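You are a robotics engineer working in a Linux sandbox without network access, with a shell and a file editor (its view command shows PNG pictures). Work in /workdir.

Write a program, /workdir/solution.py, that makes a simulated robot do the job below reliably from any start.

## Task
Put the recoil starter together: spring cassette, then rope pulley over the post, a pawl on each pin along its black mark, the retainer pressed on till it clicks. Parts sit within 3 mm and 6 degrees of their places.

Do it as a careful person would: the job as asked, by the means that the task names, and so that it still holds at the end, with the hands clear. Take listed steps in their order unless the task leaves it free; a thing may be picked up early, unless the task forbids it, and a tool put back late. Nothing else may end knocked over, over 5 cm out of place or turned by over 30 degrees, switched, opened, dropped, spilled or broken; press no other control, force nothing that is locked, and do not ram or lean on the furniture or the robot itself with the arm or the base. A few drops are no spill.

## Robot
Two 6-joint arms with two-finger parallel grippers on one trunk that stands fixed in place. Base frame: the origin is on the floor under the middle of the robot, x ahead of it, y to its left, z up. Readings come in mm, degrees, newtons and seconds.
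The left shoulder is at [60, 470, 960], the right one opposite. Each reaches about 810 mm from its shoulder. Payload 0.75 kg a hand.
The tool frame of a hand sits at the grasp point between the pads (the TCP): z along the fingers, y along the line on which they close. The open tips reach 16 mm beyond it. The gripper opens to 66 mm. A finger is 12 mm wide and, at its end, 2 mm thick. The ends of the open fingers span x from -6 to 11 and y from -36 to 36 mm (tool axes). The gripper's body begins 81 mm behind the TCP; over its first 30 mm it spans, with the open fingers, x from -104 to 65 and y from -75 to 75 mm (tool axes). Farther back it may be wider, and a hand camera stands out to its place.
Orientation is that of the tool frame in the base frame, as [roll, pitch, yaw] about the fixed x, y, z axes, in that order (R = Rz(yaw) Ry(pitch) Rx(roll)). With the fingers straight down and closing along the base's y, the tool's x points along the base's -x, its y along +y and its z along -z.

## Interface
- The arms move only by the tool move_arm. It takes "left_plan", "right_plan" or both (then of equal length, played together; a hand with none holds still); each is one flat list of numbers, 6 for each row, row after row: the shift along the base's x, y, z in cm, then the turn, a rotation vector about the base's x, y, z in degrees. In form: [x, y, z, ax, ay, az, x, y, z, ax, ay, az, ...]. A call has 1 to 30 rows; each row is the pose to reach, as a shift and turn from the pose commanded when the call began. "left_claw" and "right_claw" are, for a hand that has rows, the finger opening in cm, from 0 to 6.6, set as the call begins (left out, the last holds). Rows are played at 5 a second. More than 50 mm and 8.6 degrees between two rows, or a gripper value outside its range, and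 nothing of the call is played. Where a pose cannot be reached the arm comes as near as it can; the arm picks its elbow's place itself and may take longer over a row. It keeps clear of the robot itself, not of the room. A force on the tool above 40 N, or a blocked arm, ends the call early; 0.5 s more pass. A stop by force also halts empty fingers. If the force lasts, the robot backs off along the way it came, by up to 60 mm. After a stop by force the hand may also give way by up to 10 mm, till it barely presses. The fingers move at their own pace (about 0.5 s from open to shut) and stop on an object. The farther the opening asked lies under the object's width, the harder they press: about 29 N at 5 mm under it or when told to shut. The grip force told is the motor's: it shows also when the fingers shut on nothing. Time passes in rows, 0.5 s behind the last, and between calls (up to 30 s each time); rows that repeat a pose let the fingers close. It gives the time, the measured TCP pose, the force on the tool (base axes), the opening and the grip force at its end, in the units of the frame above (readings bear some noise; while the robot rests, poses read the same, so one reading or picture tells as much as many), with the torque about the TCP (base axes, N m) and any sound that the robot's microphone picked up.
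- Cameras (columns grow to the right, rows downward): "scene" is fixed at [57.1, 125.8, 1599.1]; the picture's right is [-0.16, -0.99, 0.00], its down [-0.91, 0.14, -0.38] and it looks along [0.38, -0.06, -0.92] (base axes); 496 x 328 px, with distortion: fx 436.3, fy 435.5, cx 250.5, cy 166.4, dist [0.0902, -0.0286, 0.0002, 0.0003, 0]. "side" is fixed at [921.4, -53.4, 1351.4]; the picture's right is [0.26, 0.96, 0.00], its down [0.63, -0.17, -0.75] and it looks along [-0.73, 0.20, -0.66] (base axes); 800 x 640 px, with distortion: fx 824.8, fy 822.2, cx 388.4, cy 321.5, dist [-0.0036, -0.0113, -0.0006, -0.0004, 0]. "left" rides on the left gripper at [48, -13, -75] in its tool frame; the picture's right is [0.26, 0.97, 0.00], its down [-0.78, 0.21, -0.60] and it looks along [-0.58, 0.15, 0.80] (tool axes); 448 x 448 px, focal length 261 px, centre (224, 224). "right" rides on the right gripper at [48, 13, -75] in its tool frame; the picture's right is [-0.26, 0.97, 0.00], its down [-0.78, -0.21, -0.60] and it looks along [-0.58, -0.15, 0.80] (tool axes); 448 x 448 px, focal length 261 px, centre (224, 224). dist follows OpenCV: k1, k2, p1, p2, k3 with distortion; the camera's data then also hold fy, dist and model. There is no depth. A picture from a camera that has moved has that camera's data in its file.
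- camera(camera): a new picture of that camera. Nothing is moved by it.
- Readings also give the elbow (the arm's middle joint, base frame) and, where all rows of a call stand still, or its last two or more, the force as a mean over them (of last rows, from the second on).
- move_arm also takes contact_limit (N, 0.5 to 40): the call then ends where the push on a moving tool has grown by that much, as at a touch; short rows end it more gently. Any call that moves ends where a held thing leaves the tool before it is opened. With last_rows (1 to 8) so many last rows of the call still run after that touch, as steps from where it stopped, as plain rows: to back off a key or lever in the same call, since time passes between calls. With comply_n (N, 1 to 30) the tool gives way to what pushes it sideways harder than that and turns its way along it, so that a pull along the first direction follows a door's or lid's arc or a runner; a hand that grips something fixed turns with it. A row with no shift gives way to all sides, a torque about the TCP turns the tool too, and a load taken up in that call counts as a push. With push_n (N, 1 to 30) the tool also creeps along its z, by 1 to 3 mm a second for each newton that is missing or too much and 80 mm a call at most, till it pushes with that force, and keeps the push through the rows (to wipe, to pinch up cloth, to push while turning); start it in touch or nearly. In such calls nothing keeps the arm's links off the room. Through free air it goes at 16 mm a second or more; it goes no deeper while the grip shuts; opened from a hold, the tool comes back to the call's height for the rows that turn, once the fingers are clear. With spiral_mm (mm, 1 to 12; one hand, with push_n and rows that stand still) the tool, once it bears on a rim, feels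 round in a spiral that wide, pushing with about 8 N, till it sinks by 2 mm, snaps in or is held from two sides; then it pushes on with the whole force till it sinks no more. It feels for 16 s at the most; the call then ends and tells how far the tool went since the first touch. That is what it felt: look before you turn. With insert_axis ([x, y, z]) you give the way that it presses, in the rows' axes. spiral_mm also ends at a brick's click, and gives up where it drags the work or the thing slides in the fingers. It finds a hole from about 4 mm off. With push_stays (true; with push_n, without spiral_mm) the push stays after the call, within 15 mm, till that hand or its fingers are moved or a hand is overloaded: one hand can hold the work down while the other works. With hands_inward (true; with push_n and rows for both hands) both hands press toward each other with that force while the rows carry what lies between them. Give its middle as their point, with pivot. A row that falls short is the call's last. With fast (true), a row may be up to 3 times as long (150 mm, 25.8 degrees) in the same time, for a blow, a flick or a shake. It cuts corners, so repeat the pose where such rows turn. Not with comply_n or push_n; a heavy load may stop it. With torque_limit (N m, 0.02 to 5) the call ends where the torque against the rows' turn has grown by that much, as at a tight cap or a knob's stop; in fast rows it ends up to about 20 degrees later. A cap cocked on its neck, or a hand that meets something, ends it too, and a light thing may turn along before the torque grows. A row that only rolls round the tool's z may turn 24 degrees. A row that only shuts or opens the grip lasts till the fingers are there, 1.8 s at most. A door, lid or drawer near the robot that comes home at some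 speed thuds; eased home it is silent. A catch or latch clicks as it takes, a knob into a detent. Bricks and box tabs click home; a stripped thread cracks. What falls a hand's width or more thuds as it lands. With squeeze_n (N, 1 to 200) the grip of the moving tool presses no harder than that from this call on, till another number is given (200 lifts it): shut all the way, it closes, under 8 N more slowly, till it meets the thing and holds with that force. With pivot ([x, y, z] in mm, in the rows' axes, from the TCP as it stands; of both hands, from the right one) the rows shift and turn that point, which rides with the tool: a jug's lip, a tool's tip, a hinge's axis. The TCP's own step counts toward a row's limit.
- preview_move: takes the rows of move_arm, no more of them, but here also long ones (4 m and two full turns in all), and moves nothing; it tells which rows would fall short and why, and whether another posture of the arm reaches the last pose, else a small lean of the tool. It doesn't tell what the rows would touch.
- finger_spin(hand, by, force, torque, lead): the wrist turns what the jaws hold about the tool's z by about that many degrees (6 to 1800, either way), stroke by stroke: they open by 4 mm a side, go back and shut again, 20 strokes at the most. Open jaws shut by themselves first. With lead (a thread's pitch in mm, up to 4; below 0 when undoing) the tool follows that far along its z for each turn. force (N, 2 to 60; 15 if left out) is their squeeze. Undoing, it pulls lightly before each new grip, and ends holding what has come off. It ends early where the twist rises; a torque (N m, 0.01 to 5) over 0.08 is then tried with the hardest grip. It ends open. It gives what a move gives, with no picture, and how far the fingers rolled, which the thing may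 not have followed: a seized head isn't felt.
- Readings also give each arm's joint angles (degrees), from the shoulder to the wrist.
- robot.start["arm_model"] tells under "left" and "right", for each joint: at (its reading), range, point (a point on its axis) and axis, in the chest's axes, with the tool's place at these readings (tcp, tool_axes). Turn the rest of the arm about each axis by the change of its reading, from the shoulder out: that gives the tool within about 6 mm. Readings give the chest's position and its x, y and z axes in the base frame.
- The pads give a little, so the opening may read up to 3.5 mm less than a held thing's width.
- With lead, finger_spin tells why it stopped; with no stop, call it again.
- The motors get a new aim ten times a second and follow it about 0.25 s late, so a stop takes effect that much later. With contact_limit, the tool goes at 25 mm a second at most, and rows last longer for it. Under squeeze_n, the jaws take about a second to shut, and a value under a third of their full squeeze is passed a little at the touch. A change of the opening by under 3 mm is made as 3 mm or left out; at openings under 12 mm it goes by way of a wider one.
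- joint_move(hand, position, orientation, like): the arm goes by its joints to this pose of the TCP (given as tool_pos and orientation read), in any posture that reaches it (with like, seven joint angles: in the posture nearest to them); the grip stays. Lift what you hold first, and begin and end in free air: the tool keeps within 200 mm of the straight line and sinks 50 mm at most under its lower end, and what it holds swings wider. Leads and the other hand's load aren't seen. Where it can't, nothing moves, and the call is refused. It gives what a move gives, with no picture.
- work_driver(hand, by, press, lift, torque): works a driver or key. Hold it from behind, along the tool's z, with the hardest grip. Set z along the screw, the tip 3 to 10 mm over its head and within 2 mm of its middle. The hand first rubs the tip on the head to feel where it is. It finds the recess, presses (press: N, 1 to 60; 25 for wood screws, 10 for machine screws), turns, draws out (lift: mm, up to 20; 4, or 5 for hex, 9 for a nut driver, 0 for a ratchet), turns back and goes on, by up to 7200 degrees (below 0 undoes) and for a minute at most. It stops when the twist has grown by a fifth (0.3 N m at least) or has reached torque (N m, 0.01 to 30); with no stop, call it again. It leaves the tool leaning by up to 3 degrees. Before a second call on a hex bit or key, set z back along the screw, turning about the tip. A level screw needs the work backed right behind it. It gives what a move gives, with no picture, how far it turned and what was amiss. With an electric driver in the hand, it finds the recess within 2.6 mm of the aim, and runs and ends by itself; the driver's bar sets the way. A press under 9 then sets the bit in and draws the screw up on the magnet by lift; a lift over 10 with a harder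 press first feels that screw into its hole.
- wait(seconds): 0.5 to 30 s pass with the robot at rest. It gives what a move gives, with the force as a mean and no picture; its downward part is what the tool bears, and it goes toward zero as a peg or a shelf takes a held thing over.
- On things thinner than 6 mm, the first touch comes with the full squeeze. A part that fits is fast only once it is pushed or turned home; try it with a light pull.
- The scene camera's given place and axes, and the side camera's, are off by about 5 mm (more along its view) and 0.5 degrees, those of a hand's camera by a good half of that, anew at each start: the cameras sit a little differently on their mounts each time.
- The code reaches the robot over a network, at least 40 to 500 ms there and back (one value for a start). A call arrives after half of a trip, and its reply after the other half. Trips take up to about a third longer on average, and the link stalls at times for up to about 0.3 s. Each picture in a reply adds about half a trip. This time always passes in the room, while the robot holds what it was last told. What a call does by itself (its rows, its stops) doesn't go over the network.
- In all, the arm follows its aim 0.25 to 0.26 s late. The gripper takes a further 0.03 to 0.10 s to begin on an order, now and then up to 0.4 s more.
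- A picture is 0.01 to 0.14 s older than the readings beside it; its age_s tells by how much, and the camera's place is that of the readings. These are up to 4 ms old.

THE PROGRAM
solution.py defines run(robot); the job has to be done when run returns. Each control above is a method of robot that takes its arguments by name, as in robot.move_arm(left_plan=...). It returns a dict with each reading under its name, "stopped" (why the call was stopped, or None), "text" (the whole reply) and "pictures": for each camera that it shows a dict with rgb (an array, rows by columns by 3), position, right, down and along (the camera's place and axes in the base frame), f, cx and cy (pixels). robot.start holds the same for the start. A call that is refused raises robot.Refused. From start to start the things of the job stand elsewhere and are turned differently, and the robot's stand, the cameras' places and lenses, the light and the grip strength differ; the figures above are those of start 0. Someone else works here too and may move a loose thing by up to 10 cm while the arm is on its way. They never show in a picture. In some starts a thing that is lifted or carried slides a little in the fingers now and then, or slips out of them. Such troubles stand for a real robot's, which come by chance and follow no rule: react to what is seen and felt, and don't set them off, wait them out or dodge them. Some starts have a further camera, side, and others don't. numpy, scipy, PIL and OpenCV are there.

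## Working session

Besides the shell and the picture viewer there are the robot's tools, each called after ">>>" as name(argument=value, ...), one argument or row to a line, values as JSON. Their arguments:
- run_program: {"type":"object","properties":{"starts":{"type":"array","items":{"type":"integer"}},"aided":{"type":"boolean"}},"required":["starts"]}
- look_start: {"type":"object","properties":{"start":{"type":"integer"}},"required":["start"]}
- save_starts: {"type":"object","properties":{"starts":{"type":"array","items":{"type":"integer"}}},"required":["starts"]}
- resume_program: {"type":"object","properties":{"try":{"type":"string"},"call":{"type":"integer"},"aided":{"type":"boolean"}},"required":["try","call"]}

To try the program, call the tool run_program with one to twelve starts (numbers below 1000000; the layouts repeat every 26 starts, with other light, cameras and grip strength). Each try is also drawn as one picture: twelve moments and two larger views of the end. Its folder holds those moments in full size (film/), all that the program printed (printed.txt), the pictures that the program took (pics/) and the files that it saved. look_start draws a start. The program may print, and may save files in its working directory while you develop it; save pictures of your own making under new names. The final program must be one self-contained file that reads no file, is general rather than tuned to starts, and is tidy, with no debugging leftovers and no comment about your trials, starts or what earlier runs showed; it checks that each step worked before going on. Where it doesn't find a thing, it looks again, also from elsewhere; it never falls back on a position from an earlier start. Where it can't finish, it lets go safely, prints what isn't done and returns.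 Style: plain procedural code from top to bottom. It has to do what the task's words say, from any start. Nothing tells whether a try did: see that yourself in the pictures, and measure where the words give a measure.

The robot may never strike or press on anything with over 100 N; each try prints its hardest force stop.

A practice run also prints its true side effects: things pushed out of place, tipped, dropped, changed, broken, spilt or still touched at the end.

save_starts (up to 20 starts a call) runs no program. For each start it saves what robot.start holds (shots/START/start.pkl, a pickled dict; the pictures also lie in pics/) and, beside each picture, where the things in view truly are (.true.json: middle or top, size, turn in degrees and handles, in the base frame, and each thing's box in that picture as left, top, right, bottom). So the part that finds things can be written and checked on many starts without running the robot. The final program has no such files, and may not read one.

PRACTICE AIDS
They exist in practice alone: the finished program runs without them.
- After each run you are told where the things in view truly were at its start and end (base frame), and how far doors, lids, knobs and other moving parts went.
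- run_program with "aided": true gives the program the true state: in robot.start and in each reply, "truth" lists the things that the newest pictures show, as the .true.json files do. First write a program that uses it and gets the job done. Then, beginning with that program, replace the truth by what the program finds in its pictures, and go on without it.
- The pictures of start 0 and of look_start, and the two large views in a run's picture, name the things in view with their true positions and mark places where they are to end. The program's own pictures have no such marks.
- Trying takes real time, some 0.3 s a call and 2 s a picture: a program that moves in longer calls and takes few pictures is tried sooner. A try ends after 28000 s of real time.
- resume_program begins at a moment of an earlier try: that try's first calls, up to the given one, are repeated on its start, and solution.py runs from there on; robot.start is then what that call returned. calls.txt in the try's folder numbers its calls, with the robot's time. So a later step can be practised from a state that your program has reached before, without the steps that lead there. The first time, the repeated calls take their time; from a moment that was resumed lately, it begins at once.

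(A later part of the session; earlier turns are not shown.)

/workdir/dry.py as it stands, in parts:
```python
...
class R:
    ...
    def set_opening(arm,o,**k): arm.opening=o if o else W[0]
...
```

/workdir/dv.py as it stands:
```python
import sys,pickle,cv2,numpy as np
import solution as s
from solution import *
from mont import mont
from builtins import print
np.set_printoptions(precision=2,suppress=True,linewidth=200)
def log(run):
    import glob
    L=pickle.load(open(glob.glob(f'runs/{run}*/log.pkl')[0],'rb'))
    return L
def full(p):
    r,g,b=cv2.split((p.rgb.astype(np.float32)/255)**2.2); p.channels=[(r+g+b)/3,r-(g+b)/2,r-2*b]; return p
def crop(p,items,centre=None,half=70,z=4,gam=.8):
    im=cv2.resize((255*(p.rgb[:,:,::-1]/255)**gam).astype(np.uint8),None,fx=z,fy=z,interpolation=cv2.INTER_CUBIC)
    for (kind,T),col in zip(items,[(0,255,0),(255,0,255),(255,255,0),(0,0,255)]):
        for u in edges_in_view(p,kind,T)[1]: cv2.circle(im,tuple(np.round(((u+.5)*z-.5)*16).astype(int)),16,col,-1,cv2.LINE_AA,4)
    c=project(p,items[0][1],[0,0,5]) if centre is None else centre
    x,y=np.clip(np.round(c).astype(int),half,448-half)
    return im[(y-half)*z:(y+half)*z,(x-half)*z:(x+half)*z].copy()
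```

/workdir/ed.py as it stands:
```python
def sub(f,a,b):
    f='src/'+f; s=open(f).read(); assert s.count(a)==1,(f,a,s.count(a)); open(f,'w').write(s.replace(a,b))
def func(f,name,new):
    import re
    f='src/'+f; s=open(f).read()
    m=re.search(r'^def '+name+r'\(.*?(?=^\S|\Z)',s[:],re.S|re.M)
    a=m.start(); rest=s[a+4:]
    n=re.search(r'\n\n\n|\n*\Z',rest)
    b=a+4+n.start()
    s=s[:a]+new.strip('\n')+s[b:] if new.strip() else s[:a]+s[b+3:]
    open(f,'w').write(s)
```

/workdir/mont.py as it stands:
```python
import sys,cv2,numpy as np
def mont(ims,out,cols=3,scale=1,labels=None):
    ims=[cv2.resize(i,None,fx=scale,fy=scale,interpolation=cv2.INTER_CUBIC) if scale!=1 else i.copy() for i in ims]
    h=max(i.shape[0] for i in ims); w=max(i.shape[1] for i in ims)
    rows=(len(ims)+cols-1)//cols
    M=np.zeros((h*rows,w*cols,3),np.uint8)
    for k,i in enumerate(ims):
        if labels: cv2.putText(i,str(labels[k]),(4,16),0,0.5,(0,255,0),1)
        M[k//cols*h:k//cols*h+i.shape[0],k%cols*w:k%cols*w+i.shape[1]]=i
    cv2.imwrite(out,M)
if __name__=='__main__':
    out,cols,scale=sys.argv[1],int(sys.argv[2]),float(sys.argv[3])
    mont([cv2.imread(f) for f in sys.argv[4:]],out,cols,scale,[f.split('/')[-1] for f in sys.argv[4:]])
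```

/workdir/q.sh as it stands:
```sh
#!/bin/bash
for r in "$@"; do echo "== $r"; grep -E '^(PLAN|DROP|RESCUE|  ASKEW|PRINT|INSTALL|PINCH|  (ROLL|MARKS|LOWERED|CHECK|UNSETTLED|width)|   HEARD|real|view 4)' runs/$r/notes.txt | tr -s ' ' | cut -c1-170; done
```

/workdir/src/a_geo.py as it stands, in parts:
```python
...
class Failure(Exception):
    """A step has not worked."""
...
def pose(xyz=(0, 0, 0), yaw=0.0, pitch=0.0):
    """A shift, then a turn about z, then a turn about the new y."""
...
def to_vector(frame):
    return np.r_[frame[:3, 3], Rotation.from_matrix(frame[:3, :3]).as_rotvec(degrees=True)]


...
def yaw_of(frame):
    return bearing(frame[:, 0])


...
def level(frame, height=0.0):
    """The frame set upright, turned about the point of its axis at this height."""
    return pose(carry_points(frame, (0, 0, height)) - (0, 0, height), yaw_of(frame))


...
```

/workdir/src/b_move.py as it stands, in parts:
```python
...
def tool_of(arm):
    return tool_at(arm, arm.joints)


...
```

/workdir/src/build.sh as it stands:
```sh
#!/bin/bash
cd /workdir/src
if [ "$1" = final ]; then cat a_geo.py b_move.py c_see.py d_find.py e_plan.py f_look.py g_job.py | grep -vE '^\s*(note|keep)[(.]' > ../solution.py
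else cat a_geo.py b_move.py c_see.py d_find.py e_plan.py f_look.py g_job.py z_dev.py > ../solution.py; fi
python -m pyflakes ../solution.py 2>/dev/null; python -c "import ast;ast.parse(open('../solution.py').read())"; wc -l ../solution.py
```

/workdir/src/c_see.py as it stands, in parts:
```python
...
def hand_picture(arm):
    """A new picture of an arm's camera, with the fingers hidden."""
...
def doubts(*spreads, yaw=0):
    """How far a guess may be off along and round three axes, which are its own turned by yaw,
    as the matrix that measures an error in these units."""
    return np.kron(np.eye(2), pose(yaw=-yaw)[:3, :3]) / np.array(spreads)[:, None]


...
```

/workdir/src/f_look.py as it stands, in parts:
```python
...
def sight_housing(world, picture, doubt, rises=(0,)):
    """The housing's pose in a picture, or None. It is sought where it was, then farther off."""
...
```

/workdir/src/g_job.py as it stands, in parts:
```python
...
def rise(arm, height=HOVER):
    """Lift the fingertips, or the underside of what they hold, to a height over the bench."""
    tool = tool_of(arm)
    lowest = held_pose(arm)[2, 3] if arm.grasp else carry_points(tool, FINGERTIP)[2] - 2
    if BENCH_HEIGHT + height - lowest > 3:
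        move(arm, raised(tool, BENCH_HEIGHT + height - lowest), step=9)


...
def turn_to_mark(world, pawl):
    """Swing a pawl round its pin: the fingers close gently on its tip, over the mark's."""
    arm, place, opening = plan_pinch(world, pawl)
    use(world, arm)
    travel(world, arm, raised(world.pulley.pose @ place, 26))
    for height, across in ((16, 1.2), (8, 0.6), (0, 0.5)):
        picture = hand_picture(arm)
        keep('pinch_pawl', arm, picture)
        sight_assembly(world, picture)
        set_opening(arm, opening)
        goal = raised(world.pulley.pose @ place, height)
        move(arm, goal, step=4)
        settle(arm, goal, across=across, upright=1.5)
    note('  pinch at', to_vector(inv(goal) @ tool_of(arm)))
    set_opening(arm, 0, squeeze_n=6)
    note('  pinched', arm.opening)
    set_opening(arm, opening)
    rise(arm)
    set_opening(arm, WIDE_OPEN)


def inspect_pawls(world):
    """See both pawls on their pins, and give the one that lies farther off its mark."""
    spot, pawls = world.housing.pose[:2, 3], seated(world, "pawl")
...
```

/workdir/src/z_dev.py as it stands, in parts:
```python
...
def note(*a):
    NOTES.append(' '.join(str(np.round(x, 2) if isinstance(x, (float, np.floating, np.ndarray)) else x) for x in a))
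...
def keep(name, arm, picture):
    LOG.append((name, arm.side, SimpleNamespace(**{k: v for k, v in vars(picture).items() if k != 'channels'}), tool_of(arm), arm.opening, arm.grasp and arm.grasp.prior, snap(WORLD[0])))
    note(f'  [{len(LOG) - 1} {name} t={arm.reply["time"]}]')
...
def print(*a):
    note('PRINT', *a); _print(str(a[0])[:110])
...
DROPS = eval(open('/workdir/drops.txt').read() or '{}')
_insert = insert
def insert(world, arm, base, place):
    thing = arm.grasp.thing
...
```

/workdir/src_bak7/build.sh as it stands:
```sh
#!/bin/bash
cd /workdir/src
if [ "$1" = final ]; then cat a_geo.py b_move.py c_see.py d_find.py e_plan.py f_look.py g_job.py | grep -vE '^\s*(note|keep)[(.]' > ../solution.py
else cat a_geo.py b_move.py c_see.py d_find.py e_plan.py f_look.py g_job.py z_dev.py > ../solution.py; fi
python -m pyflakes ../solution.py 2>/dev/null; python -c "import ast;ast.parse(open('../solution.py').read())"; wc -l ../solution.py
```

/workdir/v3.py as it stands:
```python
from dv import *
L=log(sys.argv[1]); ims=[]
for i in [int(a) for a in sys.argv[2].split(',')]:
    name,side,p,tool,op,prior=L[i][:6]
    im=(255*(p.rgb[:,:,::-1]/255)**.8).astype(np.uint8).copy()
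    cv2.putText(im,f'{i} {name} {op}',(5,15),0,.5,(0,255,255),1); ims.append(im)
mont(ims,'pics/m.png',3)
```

>>> run_program(
  starts=[129,130,131,132,133,134,135,136,137,138,139,140],
)

```text
start 129: the program ran to its end; ended at 573 s after 325 calls; force stops 0; side effects: none; picture: runs/050_start129/film.png
truly, at the start (base frame, mm): starter housing middle [406.0, -3.0, 729.0], turned -47.0 degrees; spring cassette middle [453.0, -153.0, 707.0], turned -144.0 degrees; rope pulley middle [281.0, 128.0, 718.0], turned -76.0 degrees; starter pawl middle [594.0, -111.0, 706.0], turned -1.0 degrees; starter pawl middle [257.0, 29.0, 706.0], turned 87.0 degrees; retainer middle [572.0, -54.0, 709.0], turned -58.0 degrees; fuel bottle cap middle [495.0, 283.0, 886.0], turned -45.0 degrees; fuel bottle middle [495.0, 283.0, 797.0], turned -45.0 degrees; funnel middle [608.0, 198.0, 752.0], turned -45.0 degrees; hose clips carton middle [686.0, 42.0, 737.0], turned -31.0 degrees
truly, at the end (base frame, mm): starter housing middle [403.0, 0.0, 729.0], turned -49.0 degrees; spring cassette middle [396.0, -7.0, 711.0], turned -133.0 degrees; rope pulley middle [396.0, -8.0, 732.0], turned 147.0 degrees; starter pawl middle [413.0, -10.0, 743.0], turned -21.0 degrees; starter pawl middle [379.0, -5.0, 743.0], turned 159.0 degrees; retainer middle [396.0, -7.0, 756.0], turned -49.0 degrees; fuel bottle cap middle [495.0, 283.0, 886.0], turned -45.0 degrees; index card middle [495.0, 566.0, 703.0], turned -39.0 degrees; ink pad middle [417.0, 728.0, 710.0], turned -45.0 degrees; fuel bottle middle [495.0, 283.0, 797.0], turned -45.0 degrees
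truly, parts that move: parts scale tare button slides from 0 (shut) to 2 (open) mm: -0 at the start, -0 to -0 on the way, -0 at the end
The starter is assembled.

start 130: the program ran to its end; ended at 643 s after 333 calls; force stops 0; side effects: none; picture: runs/050_start130/film.png
truly, at the start (base frame, mm): starter housing middle [396.0, 106.0, 729.0], turned -44.0 degrees; spring cassette middle [209.0, 95.0, 707.0], turned 83.0 degrees; rope pulley middle [334.0, -50.0, 718.0], turned -137.0 degrees; starter pawl middle [357.0, 202.0, 706.0], turned 88.0 degrees; starter pawl middle [516.0, 18.0, 706.0], turned -47.0 degrees; retainer middle [391.0, 256.0, 709.0], turned 139.0 degrees; fuel bottle cap middle [389.0, 389.0, 886.0], turned -45.0 degrees; fuel bottle middle [389.0, 389.0, 797.0], turned -45.0 degrees; funnel middle [502.0, 304.0, 752.0], turned -45.0 degrees; hose clips carton middle [580.0, 148.0, 737.0], turned -31.0 degrees
truly, at the end (base frame, mm): starter housing middle [396.0, 106.0, 729.0], turned -46.0 degrees; spring cassette middle [389.0, 99.0, 711.0], turned 8.0 degrees; rope pulley middle [388.0, 99.0, 732.0], turned -149.0 degrees; starter pawl middle [379.0, 85.0, 743.0], turned -139.0 degrees; starter pawl middle [398.0, 114.0, 743.0], turned 41.0 degrees; retainer middle [388.0, 99.0, 756.0], turned 154.0 degrees; fuel bottle cap middle [389.0, 389.0, 886.0], turned -45.0 degrees; fuel bottle middle [389.0, 389.0, 797.0], turned -45.0 degrees; index card middle [389.0, 672.0, 703.0], turned -39.0 degrees; parts scale tare button middle [558.0, 494.0, 721.0], slid to -0.0 (shut 0.0, open 2.0); parts scale middle [580.0, 594.0, 711.0], turned -45.0 degrees
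truly, parts that move: parts scale tare button slides from 0 (shut) to 2 (open) mm: -0 at the start, -0 to -0 on the way, -0 at the end
The starter is assembled.

start 131: the program ran to its end; ended at 413 s after 259 calls; force stops 0; side effects: none; picture: runs/050_start131/film.png
truly, at the start (base frame, mm): starter housing middle [491.0, -20.0, 729.0], turned -82.0 degrees; spring cassette middle [531.0, 142.0, 707.0], turned 132.0 degrees; rope pulley middle [427.0, 140.0, 718.0], turned 180.0 degrees; starter pawl middle [506.0, -179.0, 706.0], turned 163.0 degrees; starter pawl middle [326.0, -109.0, 706.0], turned -139.0 degrees; retainer middle [427.0, -149.0, 709.0], turned 8.0 degrees; fuel bottle cap middle [700.0, 150.0, 886.0], turned -90.0 degrees; hose clips carton middle [665.0, -155.0, 737.0], turned -76.0 degrees; fuel bottle middle [700.0, 150.0, 797.0], turned -90.0 degrees; funnel middle [720.0, 10.0, 752.0], turned -90.0 degrees
truly, at the end (base frame, mm): starter housing middle [489.0, -21.0, 729.0], turned -81.0 degrees; spring cassette middle [479.0, -23.0, 711.0], turned 94.0 degrees; rope pulley middle [480.0, -22.0, 732.0], turned -17.0 degrees; starter pawl middle [463.0, -25.0, 743.0], turned 176.0 degrees; starter pawl middle [497.0, -20.0, 743.0], turned -6.0 degrees; retainer middle [479.0, -22.0, 756.0], turned 3.0 degrees
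truly, parts that move: parts scale tare button slides from 0 (shut) to 2 (open) mm: -0 at the start, -0 to -0 on the way, -0 at the end
The starter is assembled.

start 132: the program ran to its end; ended at 564 s after 344 calls; force stops 0; side effects: none; picture: runs/050_start132/film.png
truly, at the start (base frame, mm): starter housing middle [426.0, 84.0, 729.0], turned 118.0 degrees; spring cassette middle [486.0, 290.0, 707.0], turned 56.0 degrees; rope pulley middle [569.0, 209.0, 718.0], turned 179.0 degrees; starter pawl middle [584.0, 36.0, 706.0], turned 159.0 degrees; starter pawl middle [506.0, -35.0, 706.0], turned -57.0 degrees; retainer middle [520.0, -108.0, 709.0], turned 59.0 degrees; fuel bottle cap middle [530.0, 389.0, 886.0], turned -45.0 degrees; fuel bottle middle [530.0, 389.0, 797.0], turned -45.0 degrees; funnel middle [643.0, 304.0, 752.0], turned -45.0 degrees; hose clips carton middle [721.0, 148.0, 737.0], turned -31.0 degrees; parts scale tare button middle [699.0, 494.0, 721.0], slid to -0.0 (shut 0.0, open 2.0)
truly, at the end (base frame, mm): starter housing middle [425.0, 84.0, 729.0], turned 117.0 degrees; spring cassette middle [435.0, 89.0, 711.0], turned 143.0 degrees; rope pulley middle [435.0, 89.0, 732.0], turned -128.0 degrees; starter pawl middle [439.0, 105.0, 743.0], turned 65.0 degrees; starter pawl middle [432.0, 73.0, 743.0], turned -115.0 degrees; retainer middle [435.0, 88.0, 756.0], turned 97.0 degrees; fuel bottle cap middle [530.0, 389.0, 886.0], turned -45.0 degrees; fuel bottle middle [530.0, 389.0, 797.0], turned -45.0 degrees; index card middle [530.0, 672.0, 703.0], turned -39.0 degrees; ink pad middle [452.0, 834.0, 710.0], turned -45.0 degrees
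truly, parts that move: parts scale tare button slides from 0 (shut) to 2 (open) mm: -0 at the start, -0 to -0 on the way, -0 at the end
The starter is assembled.

start 133: the program ran to its end; ended at 460 s after 287 calls; force stops 0; side effects: none; picture: runs/050_start133/film.png
truly, at the start (base frame, mm): starter housing middle [398.0, -92.0, 729.0], turned -175.0 degrees; spring cassette middle [462.0, 54.0, 707.0], turned -126.0 degrees; rope pulley middle [258.0, 35.0, 718.0], turned -117.0 degrees; starter pawl middle [407.0, 137.0, 706.0], turned 22.0 degrees; starter pawl middle [377.0, 78.0, 706.0], turned -24.0 degrees; retainer middle [434.0, -233.0, 709.0], turned 90.0 degrees; fuel bottle cap middle [600.0, 150.0, 886.0], turned -90.0 degrees; fuel bottle middle [600.0, 150.0, 797.0], turned -90.0 degrees; funnel middle [620.0, 10.0, 752.0], turned -90.0 degrees; hose clips carton middle [565.0, -155.0, 737.0], turned -76.0 degrees
truly, at the end (base frame, mm): starter housing middle [398.0, -91.0, 729.0], turned -173.0 degrees; spring cassette middle [397.0, -80.0, 711.0], turned -132.0 degrees; rope pulley middle [397.0, -80.0, 732.0], turned -57.0 degrees; starter pawl middle [382.0, -70.0, 743.0], turned 133.0 degrees; starter pawl middle [411.0, -88.0, 743.0], turned -46.0 degrees; retainer middle [397.0, -80.0, 756.0], turned 113.0 degrees
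truly, parts that move: parts scale tare button slides from 0 (shut) to 2 (open) mm: -0 at the start, -0 to -0 on the way, -0 at the end
The starter is assembled.

start 134: the program ran to its end; ended at 680 s after 363 calls; force stops 0; side effects: none; picture: runs/050_start134/film.png
truly, at the start (base frame, mm): starter housing middle [439.0, -97.0, 729.0], turned -91.0 degrees; spring cassette middle [532.0, 53.0, 707.0], turned 2.0 degrees; rope pulley middle [367.0, 78.0, 718.0], turned -40.0 degrees; starter pawl middle [320.0, -189.0, 706.0], turned 157.0 degrees; starter pawl middle [300.0, -88.0, 706.0], turned 152.0 degrees; retainer middle [391.0, -244.0, 709.0], turned 112.0 degrees; fuel bottle cap middle [650.0, 100.0, 886.0], turned -90.0 degrees; hose clips carton middle [615.0, -205.0, 737.0], turned -76.0 degrees; fuel bottle middle [650.0, 100.0, 797.0], turned -90.0 degrees; funnel middle [670.0, -40.0, 752.0], turned -90.0 degrees
truly, at the end (base frame, mm): starter housing middle [526.0, -50.0, 729.0], turned -90.0 degrees; spring cassette middle [516.0, -50.0, 711.0], turned -42.0 degrees; rope pulley middle [516.0, -50.0, 732.0], turned -57.0 degrees; starter pawl middle [531.0, -60.0, 743.0], turned -45.0 degrees; starter pawl middle [502.0, -42.0, 743.0], turned 135.0 degrees; retainer middle [516.0, -50.0, 756.0], turned -45.0 degrees
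truly, parts that move: parts scale tare button slides from 0 (shut) to 2 (open) mm: -0 at the start, -0 to -0 on the way, -0 at the end
The starter is assembled.

start 135: the program ran to its end; ended at 732 s after 404 calls; force stops 0; side effects: none; picture: runs/050_start135/film.png
truly, at the start (base frame, mm): starter housing middle [526.0, 116.0, 729.0], turned -45.0 degrees; spring cassette middle [420.0, 298.0, 707.0], turned 142.0 degrees; rope pulley middle [344.0, 173.0, 718.0], turned 14.0 degrees; starter pawl middle [558.0, -26.0, 706.0], turned -112.0 degrees; starter pawl middle [555.0, -90.0, 706.0], turned 68.0 degrees; retainer middle [410.0, 56.0, 709.0], turned 114.0 degrees; fuel bottle cap middle [530.0, 389.0, 886.0], turned -45.0 degrees; fuel bottle middle [530.0, 389.0, 797.0], turned -45.0 degrees; funnel middle [643.0, 304.0, 752.0], turned -45.0 degrees; hose clips carton middle [721.0, 148.0, 737.0], turned -31.0 degrees
truly, at the end (base frame, mm): starter housing middle [527.0, 114.0, 729.0], turned -44.0 degrees; spring cassette middle [520.0, 106.0, 711.0], turned 98.0 degrees; rope pulley middle [520.0, 107.0, 732.0], turned 71.0 degrees; starter pawl middle [518.0, 124.0, 743.0], turned 85.0 degrees; starter pawl middle [522.0, 89.0, 743.0], turned -99.0 degrees; retainer middle [519.0, 107.0, 756.0], turned 112.0 degrees; fuel bottle cap middle [530.0, 389.0, 886.0], turned -45.0 degrees; fuel bottle middle [530.0, 389.0, 797.0], turned -45.0 degrees
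truly, parts that move: parts scale tare button slides from 0 (shut) to 2 (open) mm: -0 at the start, -0 to -0 on the way, -0 at the end
The starter is assembled.

start 136: the program ran to its end; ended at 663 s after 354 calls; force stops 0; side effects: none; picture: runs/050_start136/film.png
truly, at the start (base frame, mm): starter housing middle [443.0, -69.0, 729.0], turned -101.0 degrees; spring cassette middle [474.0, 106.0, 707.0], turned 168.0 degrees; rope pulley middle [372.0, 96.0, 718.0], turned -157.0 degrees; starter pawl middle [571.0, 73.0, 706.0], turned 45.0 degrees; starter pawl middle [444.0, -179.0, 706.0], turned 160.0 degrees; retainer middle [574.0, -63.0, 709.0], turned 73.0 degrees; hose clips carton middle [615.0, -205.0, 737.0], turned -76.0 degrees; fuel bottle cap middle [650.0, 100.0, 886.0], turned -90.0 degrees; fuel bottle middle [650.0, 100.0, 797.0], turned -90.0 degrees; funnel middle [670.0, -40.0, 752.0], turned -90.0 degrees
truly, at the end (base frame, mm): starter housing middle [443.0, -69.0, 729.0], turned -100.0 degrees; spring cassette middle [433.0, -68.0, 711.0], turned 126.0 degrees; rope pulley middle [433.0, -68.0, 732.0], turned 155.0 degrees; starter pawl middle [451.0, -67.0, 743.0], turned -14.0 degrees; starter pawl middle [416.0, -68.0, 743.0], turned 168.0 degrees; retainer middle [433.0, -67.0, 756.0], turned 89.0 degrees
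truly, parts that move: parts scale tare button slides from 0 (shut) to 2 (open) mm: -0 at the start, -0 to -0 on the way, -0 at the end
Trouble: the pawl is not where it was.
The starter is assembled.

start 137: the program ran to its end; ended at 694 s after 376 calls; force stops 0; side effects: none; picture: runs/050_start137/film.png
truly, at the start (base frame, mm): starter housing middle [505.0, -8.0, 729.0], turned 44.0 degrees; spring cassette middle [614.0, -144.0, 707.0], turned 24.0 degrees; rope pulley middle [330.0, 49.0, 718.0], turned -58.0 degrees; starter pawl middle [499.0, -222.0, 706.0], turned -110.0 degrees; starter pawl middle [511.0, 136.0, 706.0], turned 112.0 degrees; retainer middle [445.0, -142.0, 709.0], turned -61.0 degrees; fuel bottle cap middle [530.0, 247.0, 886.0], turned -45.0 degrees; fuel bottle middle [530.0, 247.0, 797.0], turned -45.0 degrees; funnel middle [643.0, 163.0, 752.0], turned -45.0 degrees; parts scale tare button middle [699.0, 353.0, 721.0], slid to -0.0 (shut 0.0, open 2.0); index card middle [530.0, 530.0, 703.0], turned -39.0 degrees; parts scale middle [721.0, 453.0, 711.0], turned -45.0 degrees
truly, at the end (base frame, mm): starter housing middle [508.0, -7.0, 729.0], turned 45.0 degrees; spring cassette middle [515.0, -14.0, 711.0], turned 45.0 degrees; rope pulley middle [516.0, -14.0, 732.0], turned -60.0 degrees; starter pawl middle [502.0, -5.0, 743.0], turned 133.0 degrees; starter pawl middle [530.0, -24.0, 743.0], turned -46.0 degrees; retainer middle [515.0, -14.0, 756.0], turned 138.0 degrees; ink pad middle [452.0, 693.0, 710.0], turned -45.0 degrees; rubber stamp middle [325.0, 764.0, 741.0], turned -35.0 degrees; index card middle [530.0, 530.0, 703.0], turned -39.0 degrees; fuel bottle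 cap middle [530.0, 247.0, 886.0], turned -45.0 degrees
truly, parts that move: parts scale tare button slides from 0 (shut) to 2 (open) mm: -0 at the start, -0 to -0 on the way, -0 at the end
Trouble: the pawl is not where it was.
The starter is assembled.

start 138: the program ran to its end; ended at 576 s after 342 calls; force stops 0; side effects: none; picture: runs/050_start138/film.png
truly, at the start (base frame, mm): starter housing middle [420.0, 80.0, 729.0], turned -45.0 degrees; spring cassette middle [319.0, 222.0, 707.0], turned 138.0 degrees; rope pulley middle [256.0, 108.0, 718.0], turned 166.0 degrees; starter pawl middle [367.0, -131.0, 706.0], turned -119.0 degrees; starter pawl middle [483.0, -16.0, 706.0], turned 69.0 degrees; retainer middle [308.0, 14.0, 709.0], turned -86.0 degrees; fuel bottle cap middle [424.0, 354.0, 886.0], turned -45.0 degrees; fuel bottle middle [424.0, 354.0, 797.0], turned -45.0 degrees; funnel middle [537.0, 269.0, 752.0], turned -45.0 degrees; parts scale tare button middle [593.0, 459.0, 721.0], slid to -0.0 (shut 0.0, open 2.0); hose clips carton middle [615.0, 113.0, 737.0], turned -31.0 degrees; parts scale middle [615.0, 559.0, 711.0], turned -45.0 degrees; index card middle [424.0, 636.0, 703.0], turned -39.0 degrees; measuring jug middle [778.0, 325.0, 774.0], turned 55.0 degrees
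truly, at the end (base frame, mm): starter housing middle [419.0, 80.0, 729.0], turned -46.0 degrees; spring cassette middle [412.0, 73.0, 711.0], turned 136.0 degrees; rope pulley middle [412.0, 73.0, 732.0], turned 59.0 degrees; starter pawl middle [414.0, 90.0, 743.0], turned 72.0 degrees; starter pawl middle [410.0, 56.0, 743.0], turned -112.0 degrees; retainer middle [412.0, 73.0, 756.0], turned -117.0 degrees; fuel bottle cap middle [424.0, 354.0, 886.0], turned -45.0 degrees; fuel bottle middle [424.0, 354.0, 797.0], turned -45.0 degrees; parts scale tare button middle [593.0, 459.0, 721.0], slid to -0.0 (shut 0.0, open 2.0); parts scale middle [615.0, 559.0, 711.0], turned -45.0 degrees
truly, parts that move: parts scale tare button slides from 0 (shut) to 2 (open) mm: -0 at the start, -0 to -0 on the way, -0 at the end
Trouble: the pawl is not where it was.
The starter is assembled.

start 139: the program ran to its end; ended at 658 s after 394 calls; force stops 0; side effects: none; picture: runs/050_start139/film.png
truly, at the start (base frame, mm): starter housing middle [485.0, 149.0, 729.0], turned -47.0 degrees; spring cassette middle [453.0, 308.0, 707.0], turned -83.0 degrees; rope pulley middle [351.0, 224.0, 718.0], turned -19.0 degrees; starter pawl middle [370.0, 95.0, 706.0], turned -168.0 degrees; starter pawl middle [563.0, -18.0, 706.0], turned -112.0 degrees; retainer middle [335.0, 358.0, 709.0], turned 96.0 degrees; fuel bottle cap middle [495.0, 424.0, 886.0], turned -45.0 degrees; fuel bottle middle [495.0, 424.0, 797.0], turned -45.0 degrees; funnel middle [608.0, 340.0, 752.0], turned -45.0 degrees; hose clips carton middle [686.0, 184.0, 737.0], turned -31.0 degrees
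truly, at the end (base frame, mm): starter housing middle [485.0, 150.0, 729.0], turned -49.0 degrees; spring cassette middle [478.0, 143.0, 711.0], turned -57.0 degrees; rope pulley middle [478.0, 143.0, 732.0], turned 57.0 degrees; starter pawl middle [475.0, 126.0, 743.0], turned -110.0 degrees; starter pawl middle [480.0, 160.0, 743.0], turned 68.0 degrees; retainer middle [477.0, 143.0, 756.0], turned 4.0 degrees; fuel bottle cap middle [495.0, 424.0, 886.0], turned -45.0 degrees; fuel bottle middle [495.0, 424.0, 797.0], turned -45.0 degrees; index card middle [495.0, 707.0, 703.0], turned -39.0 degrees
truly, parts that move: parts scale tare button slides from 0 (shut) to 2 (open) mm: -0 at the start, -0 to -0 on the way, -0 at the end
Trouble: the retainer is not where it was.
The starter is assembled.

start 140: the program ran to its end; ended at 963 s after 553 calls; force stops 0; side effects: none; picture: runs/050_start140/film.png
truly, at the start (base frame, mm): starter housing middle [298.0, -79.0, 729.0], turned -142.0 degrees; spring cassette middle [437.0, 88.0, 707.0], turned 24.0 degrees; rope pulley middle [299.0, 122.0, 718.0], turned -94.0 degrees; starter pawl middle [525.0, 122.0, 706.0], turned 49.0 degrees; starter pawl middle [443.0, 17.0, 706.0], turned 31.0 degrees; retainer middle [441.0, -186.0, 709.0], turned 103.0 degrees; fuel bottle cap middle [600.0, 150.0, 886.0], turned -90.0 degrees; fuel bottle middle [600.0, 150.0, 797.0], turned -90.0 degrees; hose clips carton middle [565.0, -155.0, 737.0], turned -76.0 degrees; funnel middle [620.0, 10.0, 752.0], turned -90.0 degrees
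truly, at the end (base frame, mm): starter housing middle [312.0, -96.0, 729.0], turned -148.0 degrees; spring cassette middle [306.0, -87.0, 711.0], turned -21.0 degrees; rope pulley middle [307.0, -87.0, 732.0], turned -77.0 degrees; starter pawl middle [317.0, -100.0, 743.0], turned -63.0 degrees; starter pawl middle [296.0, -74.0, 743.0], turned 117.0 degrees; retainer middle [306.0, -87.0, 756.0], turned 134.0 degrees
truly, parts that move: parts scale tare button slides from 0 (shut) to 2 (open) mm: -0 at the start, -0 to -0 on the way, -0 at the end
Trouble: a pawl does not come to lie along its mark.
The starter is assembled.
```

```bash
cd /workdir && ./q.sh 050_start140; grep -n "pinch at\|pinched" runs/050_start140/notes.txt | tr -s ' '
```

```text
== 050_start140
INSTALL cassette call 0
view 4 [-0. 0.07 0.13 -4.26 1.33 -0.73] [295.53 -78.19 702.95] -142.88 misfit 1.13 base [ 0. 0. -0.95] 0.0
view 4 [-0. 0.19 0.27 2.4 0.79 -1.36] [293.98 -67.06 703.6 ] -142.85 misfit 1.31 base [ 1.55 -11.13 -1.6 ] -0.03
PLAN cassette 1.33 left tilt 10 w 54.4 seat [0. 0.] [-44.9 49.33 79.96 -2.43 39.47 1.46]
 width 52.6
 LOWERED cassette 0.67
 CHECK cassette 0.84 [ 0.45 -0.17 0.44 0.14 -0.12 0. ]
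INSTALL pulley call 80
PLAN pulley 1.57 left tilt 10 w 52.0 seat [0. 0.] [-53.2 33.41 111.19 -12.4 25.52 36.29]
 width 51.4
 LOWERED pulley 0.08
 CHECK pulley 0.83 [-0.39 -0.02 0.7 -0.46 0.08 0.23]
INSTALL pawl call 124
PLAN pawl 4.96 left tilt 5 w 10.5 seat [17. 0.] [-48.95 66.84 42.29 -4.4 64.97 23.43]
 width 10.8
 LOWERED pawl 1.61
 ROLL -0.23 height 1.48
 CHECK pawl 0.78 [-0.39 -0.77 -0.52 -0.81 0.45 -0.88]
INSTALL pawl call 165
PLAN pawl 5.36 left tilt -25 w 10.5 relay [320. 20.] [-41.4 51.49 79.47 24.35 28.89 128.35]
 width 10.8
PLAN pawl 2.15 right tilt -5 w 10.5 seat [-17. 0.] [60.28 61.8 53.28 8.71 66.29 54.34]
 width 10.7
 LOWERED pawl 1.42
 ROLL 1.26 height 0.6
 CHECK pawl 0.94 [ 0.15 -0.93 -0.9 -1.8 -0.19 -0.73]
INSTALL retainer call 233
PLAN retainer 0.36 right tilt 0 w 20.5 seat [0. 0.] [35.5 44.89 88.1 4.26 45.48 6.24]
 MARKS 2 [4.44 0.6 ]
PINCH 0.48 right 14.6 yaw -15.0 [59.89 38.71 92.03 7.03 52.24 25.49]
 MARKS 2 [-4.25 1.65]
PINCH 0.57 right 14.47 yaw -15.0 [59.57 38.82 91.82 7.51 52.13 30.25]
 MARKS 2 [-9.87 5.65]
PINCH -0.8 right 18.16 yaw -15.0 [59.22 38.84 91.95 7.82 51.85 33.25]
 MARKS 2 [3.18 6.32]
PINCH -0.61 right 15.41 yaw 180.0 [54.2 42.54 84.32 6.17 56.36 18.55]
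 MARKS 2 [ 2.81 -3.16]
PINCH 0.14 right 13.33 yaw 180.0 [54.24 42.54 84.27 6.14 56.41 18.22]
 MARKS 2 [ 4.01 -1.19]
PINCH 0.73 right 14.31 yaw -15.0 [59.05 39.04 91.37 8.22 51.99 37.76]
 MARKS 2 [-8.67 -1.32]
PINCH -0.47 right 17.38 yaw -15.0 [58.76 39.02 91.53 8.24 51.85 37.87]
 MARKS 2 [-6.53 0.36]
PINCH 0.07 right 15.98 yaw -15.0 [58.45 39.01 91.47 8.51 51.73 40.89]
 MARKS 2 [-9.32 -0.02]
PINCH -0.64 right 17.81 yaw -15.0 [59.81 36.83 95.68 4.26 45.96 44.74]
 MARKS 2 [-10.31 1.28]
PINCH -0.9 right 18.46 yaw -15.0 [59.34 36.73 95.83 4.26 45.91 47.49]
 MARKS 2 [-7.15 1.8 ]
PINCH -0.09 right 16.38 yaw -15.0 [57.63 38.61 92.26 8.78 51.17 43.69]
 MARKS 2 [-6.88 2.42]
PINCH -0.09 right 15.78 yaw -0.0 [ 60.38 34.61 100.4 -0.2 39.48 39.66]
PRINT Trouble: a pawl does not come to lie along its mark.
INSTALL retainer call 470
PLAN retainer 0.62 right tilt -5 w 20.5 seat [0. 0.] [35.3 47.46 82.64 4.82 53.35 5.69]
 MARKS 2 [3.68 2.6 ]
PINCH 0.79 right 13.67 yaw -0.0 [60.44 34.86 99.81 -0.31 39.9 41.1 ]
 MARKS 2 [3.54 2.73]
PINCH 0.82 right 13.57 yaw -0.0 [60.47 34.87 99.84 -0.32 39.86 41.22]
 MARKS 2 [1.93 1.67]
 width 20.2
 LOWERED retainer 1.48
 HEARD 544 944.1 ['heard: snap']
 CHECK retainer 0.78 [ 0.87 0.23 -1.37 0.88 -0.11 0. ]
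PRINT The starter is assembled.
real 1200.84 cpu 39.49
337: pinch at [-0.32 0.17 0.9 -0.05 0.04 -0.17]
338: pinched 4.8
373: pinch at [-0.12 0.73 -1.13 -0.3 -0.12 0.08]
374: pinched 5.3
409: pinch at [-1.19 0.28 -0.33 0.06 -0.15 0.32]
410: pinched 5.5
447: pinch at [-0.28 0.6 -0.38 -0.16 -0.45 -0.33]
448: pinched 5.2
485: pinch at [ 0.49 0.45 0.84 0.23 -0.33 -0.28]
486: pinched 5.2
520: pinch at [-1.14 0.51 -0.19 -0.08 -0.11 0.12]
521: pinched 5.4
556: pinch at [-0.83 -0.29 1.15 0.22 -0.25 -0.13]
557: pinched 5.5
592: pinch at [ 0.24 0.64 1.22 -0.03 -0.07 -0.11]
593: pinched 5.4
628: pinch at [-0.12 -0.85 0.47 0.26 -0.15 -0.32]
629: pinched 4.9
664: pinch at [-0.03 1.48 -1.02 -0.53 0.24 0.26]
665: pinched 5.9
700: pinch at [ 0.15 0.54 0.73 -0.09 0.06 -0.33]
701: pinched 4.9
736: pinch at [-0.11 0.41 0.03 -0.16 -0.03 0.21]
737: pinched 5.0
779: pinch at [ 0.04 -0.5 0.38 0.12 0.06 -0.05]
780: pinched 5.4
815: pinch at [-0.26 0.83 0.44 -0.4 -0.15 -0.15]
816: pinched 6.2
```

```bash
cd /workdir && sed -n 495,640p runs/050_start140/notes.txt | tr -s ' ' | grep -v "way\|by pawl" | cut -c1-150
```

```text
 pulley off [-0.58 0.59] [array([0.16, 0.27]), array([-0.18, -0.34])]
 MARKS 2 [ 4.01 -1.19]
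PINCH 0.73 right 14.31 yaw -15.0 [59.05 39.04 91.37 8.22 51.99 37.76]
 [69 pinch_pawl t=591.6]
 housing q 0.88 [ 0.24 -0.49 -0.48 0.04 -0.01 0.05]
 pawl on pin 0.64 [ 0.13 0.09 0.15 0.07 0.06 -6.83]
 pawl on pin 0.91 [ 0.06 -0.26 -0.24 -0.22 0.31 -0.19]
 pulley q 0.76 [-0.09 0.12 0.49 -0.22 0.08 0.56]
 pulley off [-0.53 0.73] [array([-0.21, -0.29])]
 [70 pinch_pawl t=602.4]
 housing q 0.92 [ 0.08 0.07 0.1 0.02 -0.01 0.03]
 pawl on pin 0.98 [-0.42 0.16 -0.6 0.3 0.1 -0.2 ]
 pawl on pin 0.0 [-0.76 3.72 0. 0. 0. 30. ]
 pulley q 0.68 [ 0.18 0.34 0.74 -0.2 0.07 0.74]
 pulley off [-0.42 0.64] [array([-0.27, 0.37])]
 [71 pinch_pawl t=606.9]
 housing q 0.91 [-0.28 -0.17 0.15 0.03 0.07 0. ]
 pawl on pin 0.96 [-0.25 0.17 -0.5 0.19 0.09 -0.06]
 pawl on pin 0.0 [ 2.08 1.2 0. 0. 0. 30. ]
 pulley q 0.72 [ 0.09 0.14 0.54 -0.33 -0.08 0.97]
 pulley off [-0.38 0.68] [array([-0.25, 0.34])]
 pinch at [-1.14 0.51 -0.19 -0.08 -0.11 0.12]
 pinched 5.4
 [72 inspect_pawl t=622.8]
 housing q 0.86 [-0.8 3. -0.22 -0.14 0.09 -1.32]
 pawl on pin 0.91 [ 0.57 -0.43 -0.09 -0.12 0.02 -11.98]
 pawl on pin 0.92 [-0.14 0.47 -0.02 0.1 0.07 0.47]
 pulley q 0.81 [ 0.13 0.13 0.68 -0.33 -0.09 0.15]
 pulley off [-0.32 0.52] [array([0.32, 0.14]), array([-0.29, 0.02])]
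 MARKS 2 [-8.67 -1.32]
PINCH -0.47 right 17.38 yaw -15.0 [58.76 39.02 91.53 8.24 51.85 37.87]
 [73 pinch_pawl t=627.9]
 housing q 0.85 [ 0.05 -0.6 -0.14 0.07 -0.05 0.07]
 pawl on pin 0.97 [-0.08 0.21 -0.19 0.06 0.03 0.24]
 pawl on pin 0.95 [-0.09 -0.24 -0.01 -0.14 0.24 -0.25]
 pulley q 0.81 [-0.09 0.08 0.61 -0.24 0.07 0.33]
 pulley off [-0.35 0.71] [array([0.39, 0.13]), array([-0.37, 0. ])]
 [74 pinch_pawl t=635.5]
 housing q 0.91 [ 0.34 0.09 0.04 0.14 -0.05 0.19]
 pawl on pin 0.97 [-0.14 0.08 -0.16 0.12 0.05 -0.25]
 pawl on pin 0.0 [ 3.28 -0.88 0. 0. 0. 30. ]
 pulley q 0.73 [-0.01 0.06 0.42 -0.21 0.02 -0.87]
 pulley off [-0.36 0.8 ] [array([0.31, 0.09])]
 [75 pinch_pawl t=640.1]
 housing q 0.88 [-0.16 -0.24 0.08 0.12 -0.01 -0.13]
 pawl on pin 0.95 [-0.1 0.02 -0.17 0.02 -0.04 0.03]
 pawl on pin 0.0 [-1.04 -0.6 0. 0. 0. 30. ]
 pulley q 0.73 [ 0.11 0.21 0.5 -0.37 -0.03 -1.19]
 pulley off [-0.22 0.78] [array([0.23, 0.09])]
 pinch at [-0.83 -0.29 1.15 0.22 -0.25 -0.13]
 pinched 5.5
 [76 inspect_pawl t=654.5]
 housing q 0.85 [-0.64 2.82 0.25 0.04 0.03 -0.94]
 pawl on pin 0.87 [-1.04 0.09 -0.28 -0.21 0.11 -0.58]
 pawl on pin 0.94 [-0.34 0.37 -0.02 0.05 0.13 -0.63]
 pulley q 0.86 [ 0.08 0.02 0.72 -0.22 -0.15 0.63]
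 pulley off [-0.31 0.72] [array([0.13, 0.29]), array([-0.04, 0.14])]
 MARKS 2 [-6.53 0.36]
PINCH 0.07 right 15.98 yaw -15.0 [58.45 39.01 91.47 8.51 51.73 40.89]
 [77 pinch_pawl t=659.9]
 housing q 0.88 [-0.09 -0.06 -0.1 0.14 0.02 0.08]
 pawl on pin 0.88 [-0.23 0.06 -0.48 -0.02 0.04 0.09]
 pawl on pin 0.89 [-0.01 0.03 0.1 0.12 0.11 -0.37]
 pulley q 0.78 [ 0.06 0.07 0.63 -0.23 0.2 0.68]
 pulley off [-0.4 0.73] [array([0.19, 0.29]), array([-0.11, 0.1 ])]
 [78 pinch_pawl t=667.5]
 housing q 0.89 [ 0.07 -0.21 -0.19 0.11 0.04 0.03]
 pawl on pin 0.95 [-0.27 0.09 -0.49 0.04 -0.01 -0.25]
 pawl on pin 0.0 [ 3.88 -1.92 0. 0. 0. 30. ]
 pulley q 0.74 [ 0.13 0.23 0.62 -0.29 0.06 0.31]
 pulley off [-0.31 0.67] [array([-0.1 , 0.41])]
 [79 pinch_pawl t=671.0]
 housing q 0.91 [-0.08 -0.16 0.02 0.06 0.04 0.02]
 pawl on pin 0.96 [-0.04 0.04 -0.14 -0.01 0. -0.07]
 pawl on pin 0.0 [-1.8 3.12 0. 0. 0. 30. ]
 pulley q 0.75 [ 0.22 0.19 0.67 -0.1 -0.02 0.8 ]
 pulley off [-0.39 0.61] [array([-0.06, 0.5 ])]
 pinch at [ 0.24 0.64 1.22 -0.03 -0.07 -0.11]
 pinched 5.4
 [80 inspect_pawl t=687.0]
 housing q 0.88 [ 0.18 2.9 0.07 -0.12 0.12 -0.36]
 pawl on pin 0.9 [ 0.3 -0.21 -0.17 -0.28 0.09 -2.13]
 pawl on pin 0.94 [-0.37 0.26 0.06 0.14 0.04 -0.46]
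 pulley q 0.81 [ 0.01 0.28 0.68 -0.37 -0.18 0.24]
 pulley off [-0.14 0.55] [array([0.17, 0.34]), array([-0.05, 0.25])]
 MARKS 2 [-9.32 -0.02]
PINCH -0.64 right 17.81 yaw -15.0 [59.81 36.83 95.68 4.26 45.96 44.74]
 [81 pinch_pawl t=692.4]
 housing q 0.88 [-0.47 -0.94 -0.12 0.02 0.03 0.05]
 pawl on pin 0.97 [-0.05 0.18 -0.13 -0.04 0.06 0.26]
 pawl on pin 0.94 [-0.32 -0.01 0.37 0.16 0.32 -0.42]
 pulley q 0.77 [-0.01 0.06 0.51 -0.32 0.13 0.73]
 pulley off [-0.18 0.62] [array([0.29, 0.43]), array([-0.17, 0.1 ])]
 [82 pinch_pawl t=700.0]
 housing q 0.9 [-0.21 -0.15 -0.08 0.06 0.02 -0.02]
 pawl on pin 0.98 [-0.08 0.01 -0.17 0.02 0.1 -0.02]
 pawl on pin 0.0 [ 2.68 0.16 0. 0. 0. 30. ]
 pulley q 0.72 [ 0.07 0.21 0.55 -0.31 0.08 -0.16]
 pulley off [-0.1 0.61] [array([0.06, 0.45])]
 [83 pinch_pawl t=704.6]
 housing q 0.91 [ 0.2 0.09 -0.01 0.01 0.03 -0.02]
 pawl on pin 0.95 [-0.13 0.04 -0.1 -0.01 -0. -0.2 ]
 pawl on pin 0.0 [ 2.08 1.2 0. 0. 0. 30. ]
 pulley q 0.76 [ 0.04 0.19 0.51 -0.32 -0.01 0.1 ]
 pulley off [-0.02 0.66] [array([-0. , 0.42])]
 pinch at [-0.12 -0.85 0.47 0.26 -0.15 -0.32]
 pinched 4.9
 [84 inspect_pawl t=721.4]
 housing q 0.86 [ 0.02 5.6 0.43 -0.04 0.04 -0.95]
 pawl on pin 0.87 [-0.32 -0.7 -0.06 -0.21 -0.03 -3.3 ]
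 pawl on pin 0.89 [-0.95 0.17 -0.13 -0.02 0.08 -0.88]
 pulley q 0.84 [ 0.32 0.22 0.7 -0.34 -0.08 -0.39]
 pulley off [0.06 0.27] [array([0.24, 0.04]), array([-0.3 , -0.29])]
 MARKS 2 [-10.31 1.28]
PINCH -0.9 right 18.46 yaw -15.0 [59.34 36.73 95.83 4.26 45.91 47.49]
```

```bash
cd /workdir && cat > _t.py <<'EOF'
from dv import *
import glob,pickle
L=log('050_start140')
for i,(name,side,p,tool,op,prior,w) in enumerate(L):
    w=pickle.loads(w)
    if w.housing.pose is not None and name[:3] in('ins','aft','cal'): print(i,name,side,w.housing.pose[:2,3],round(yaw_of(w.housing.pose),1), round(yaw_of(w.pulley.pose),1) if w.pulley.base else '')
EOF
python _t.py
```

```text
0 cal right [306. -80.] -140.0 
1 cal right [296.2  -78.96] -144.7 
2 cal right [296.02 -78.69] -143.4 
3 cal right [295.48 -78.38] -143.0 
4 cal left [295.53 -78.19] -142.9 
5 cal left [295.53 -78.19] -142.9 
6 cal left [295.53 -78.19] -142.9 
7 cal left [295.53 -78.19] -142.9 
15 after_cassette left [295.81 -78.56] -142.9 
23 after_pulley left [296.11 -77.04] -143.2 
32 after_pawl left [295.67 -78.95] -143.3 127.4
46 after_pawl right [298.59 -81.45] -143.2 126.3
48 inspect_pawl right [297.42 -81.75] -143.3 126.4
52 inspect_pawl right [297.36 -81.18] -143.2 125.9
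56 inspect_pawl right [299.06 -82.16] -144.1 120.0
60 inspect_pawl right [300.64 -84.48] -144.6 117.7
64 inspect_pawl right [300.91 -85.27] -145.0 112.9
68 inspect_pawl right [301.09 -85.11] -144.9 113.4
72 inspect_pawl right [301.29 -84.2 ] -144.8 113.1
76 inspect_pawl right [303.   -85.57] -146.0 111.8
80 inspect_pawl right [304.72 -86.96] -146.8 109.4
84 inspect_pawl right [305.9 -88.5] -147.1 108.8
88 inspect_pawl right [308.7  -92.84] -148.0 105.1
92 inspect_pawl right [308.35 -93.17] -148.1 105.0
97 inspect_pawl right [310.14 -94.22] -148.8 103.5
101 inspect_pawl right [310.17 -94.2 ] -148.7 101.5
105 inspect_pawl right [310.06 -94.3 ] -148.8 101.2
112 after_retainer right [310.16 -95.3 ] -148.8 102.0
```

```bash
cd /workdir && python v3.py 050_start140 69,70,71,72,83,84; ls runs/050_start140/pics | wc -l; ls runs/050_start140/pics | sed -n 100,110p; grep -n "60[0-9]\.\|61[0-9]\.\|62[0-3]\." runs/050_start140/calls.txt | cut -c1-220 | head -20
```

```text
242
252_right.png
254_right.json
254_right.png
259_right.json
259_right.png
264_right.json
264_right.png
267_right.json
267_right.png
270_right.json
270_right.png
337:337 600.4 s move_arm
338:338 601.4 s move_arm
339:339 602.4 s move_arm
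340:340 602.6 s camera
341:341 604.2 s move_arm
342:342 606.0 s move_arm
343:343 606.9 s move_arm
344:344 607.2 s camera
345:345 608.8 s move_arm
346:346 610.6 s move_arm
347:347 611.6 s move_arm
348:348 612.6 s move_arm
349:349 614.5 s move_arm
350:350 616.1 s move_arm
351:351 617.8 s move_arm
352:352 619.6 s move_arm
353:353 622.8 s move_arm
354:354 623.0 s camera
```

View /workdir/pics/m.png

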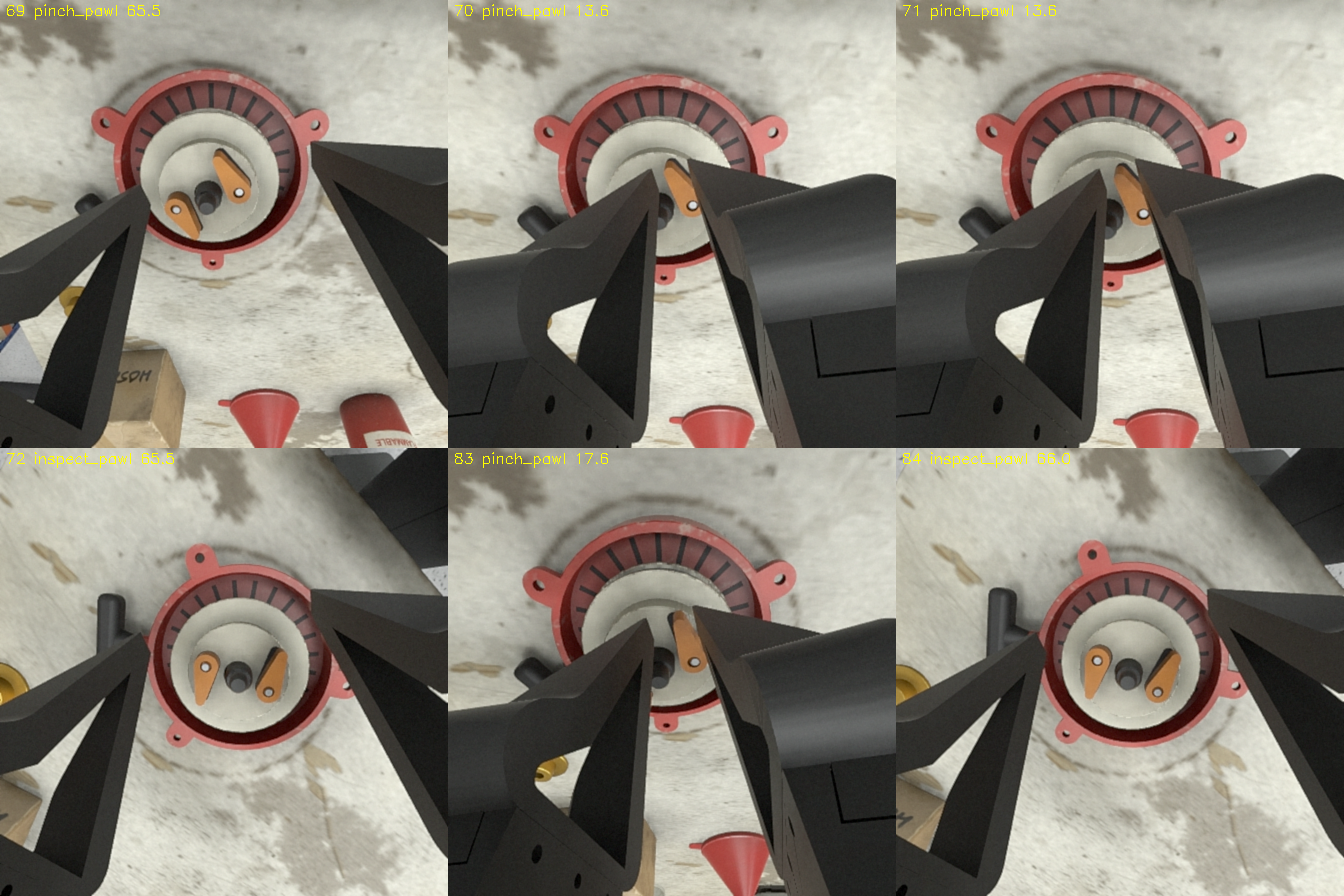

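```bash
cd /workdir && cat > _e.py <<'EOF'
from ed import *
sub('g_job.py','''    note('  pinch at', to_vector(inv(goal) @ tool_of(arm)))
    set_opening(arm, 0, squeeze_n=6)
    note('  pinched', arm.opening)
    set_opening(arm, opening)
    rise(arm)
''','''    note('  pinch at', to_vector(inv(goal) @ tool_of(arm)))
    note.probe(world, arm, 'down', goal)
    set_opening(arm, 0, squeeze_n=6)
    note('  pinched', arm.opening)
    note.probe(world, arm, 'shut', goal)
    set_opening(arm, opening)
    note.probe(world, arm, 'open', goal)
    rise(arm)
    note.probe(world, arm, 'up', goal)
''')
sub('z_dev.py','''_insert = insert
''','''def probe(world, arm, name, goal):
    if not DROPS.get('probe'): return
    picture = hand_picture(arm); keep('probe_' + name, arm, picture)
    h = sight_housing(world, picture, doubts(8, 8, 1, 0.5, 0.5, 5))
    note('PROBE', name, 'tool', to_vector(inv(goal) @ tool_of(arm)), 'housing in tool axes', goal[:3, :3].T @ (level(h, 46) @ inv(world.housing.pose) @ world.housing.pose[:, 3] - world.housing.pose[:, 3])[:3] if h is not None else None, arm.reply[arm.side + '_force'], arm.joints)
    if name == 'up':
        DROPS['probe'] -= 1
        if not DROPS['probe']: world.failures = 99; raise Failure('experiment over')
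note.probe = probe
_insert = insert
''')
EOF
python _e.py && src/build.sh && echo "{'probe':5}" > drops.txt && echo 050_start140/w_retainer_233.pkl > resume.txt
```

```text
1923 ../solution.py
```

>>> resume_program(
  try="050_start140",
  call=233,
)

```text
start 140: the program ran to its end; ended at 526 s after 68 calls; force stops 0; side effects: none; picture: runs/051_start140/film.png
truly, at the start (base frame, mm): starter housing middle [298.0, -79.0, 729.0], turned -142.0 degrees; spring cassette middle [437.0, 88.0, 707.0], turned 24.0 degrees; rope pulley middle [299.0, 122.0, 718.0], turned -94.0 degrees; starter pawl middle [525.0, 122.0, 706.0], turned 49.0 degrees; starter pawl middle [443.0, 17.0, 706.0], turned 31.0 degrees; retainer middle [441.0, -186.0, 709.0], turned 103.0 degrees; fuel bottle cap middle [600.0, 150.0, 886.0], turned -90.0 degrees; fuel bottle middle [600.0, 150.0, 797.0], turned -90.0 degrees; hose clips carton middle [565.0, -155.0, 737.0], turned -76.0 degrees; funnel middle [620.0, 10.0, 752.0], turned -90.0 degrees
truly, at the end (base frame, mm): starter housing middle [301.0, -83.0, 729.0], turned -143.0 degrees; spring cassette middle [295.0, -75.0, 711.0], turned -12.0 degrees; rope pulley middle [295.0, -75.0, 732.0], turned -54.0 degrees; starter pawl middle [310.0, -84.0, 743.0], turned -41.0 degrees; starter pawl middle [280.0, -67.0, 743.0], turned 128.0 degrees; retainer middle [295.0, -75.0, 756.0], turned 124.0 degrees; spark plugs carton middle [565.0, 725.0, 729.0], turned -99.0 degrees
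truly, parts that move: parts scale tare button slides from 0 (shut) to 2 (open) mm: -0 at the start, -0 to -0 on the way, -0 at the end
The starter is assembled.
```

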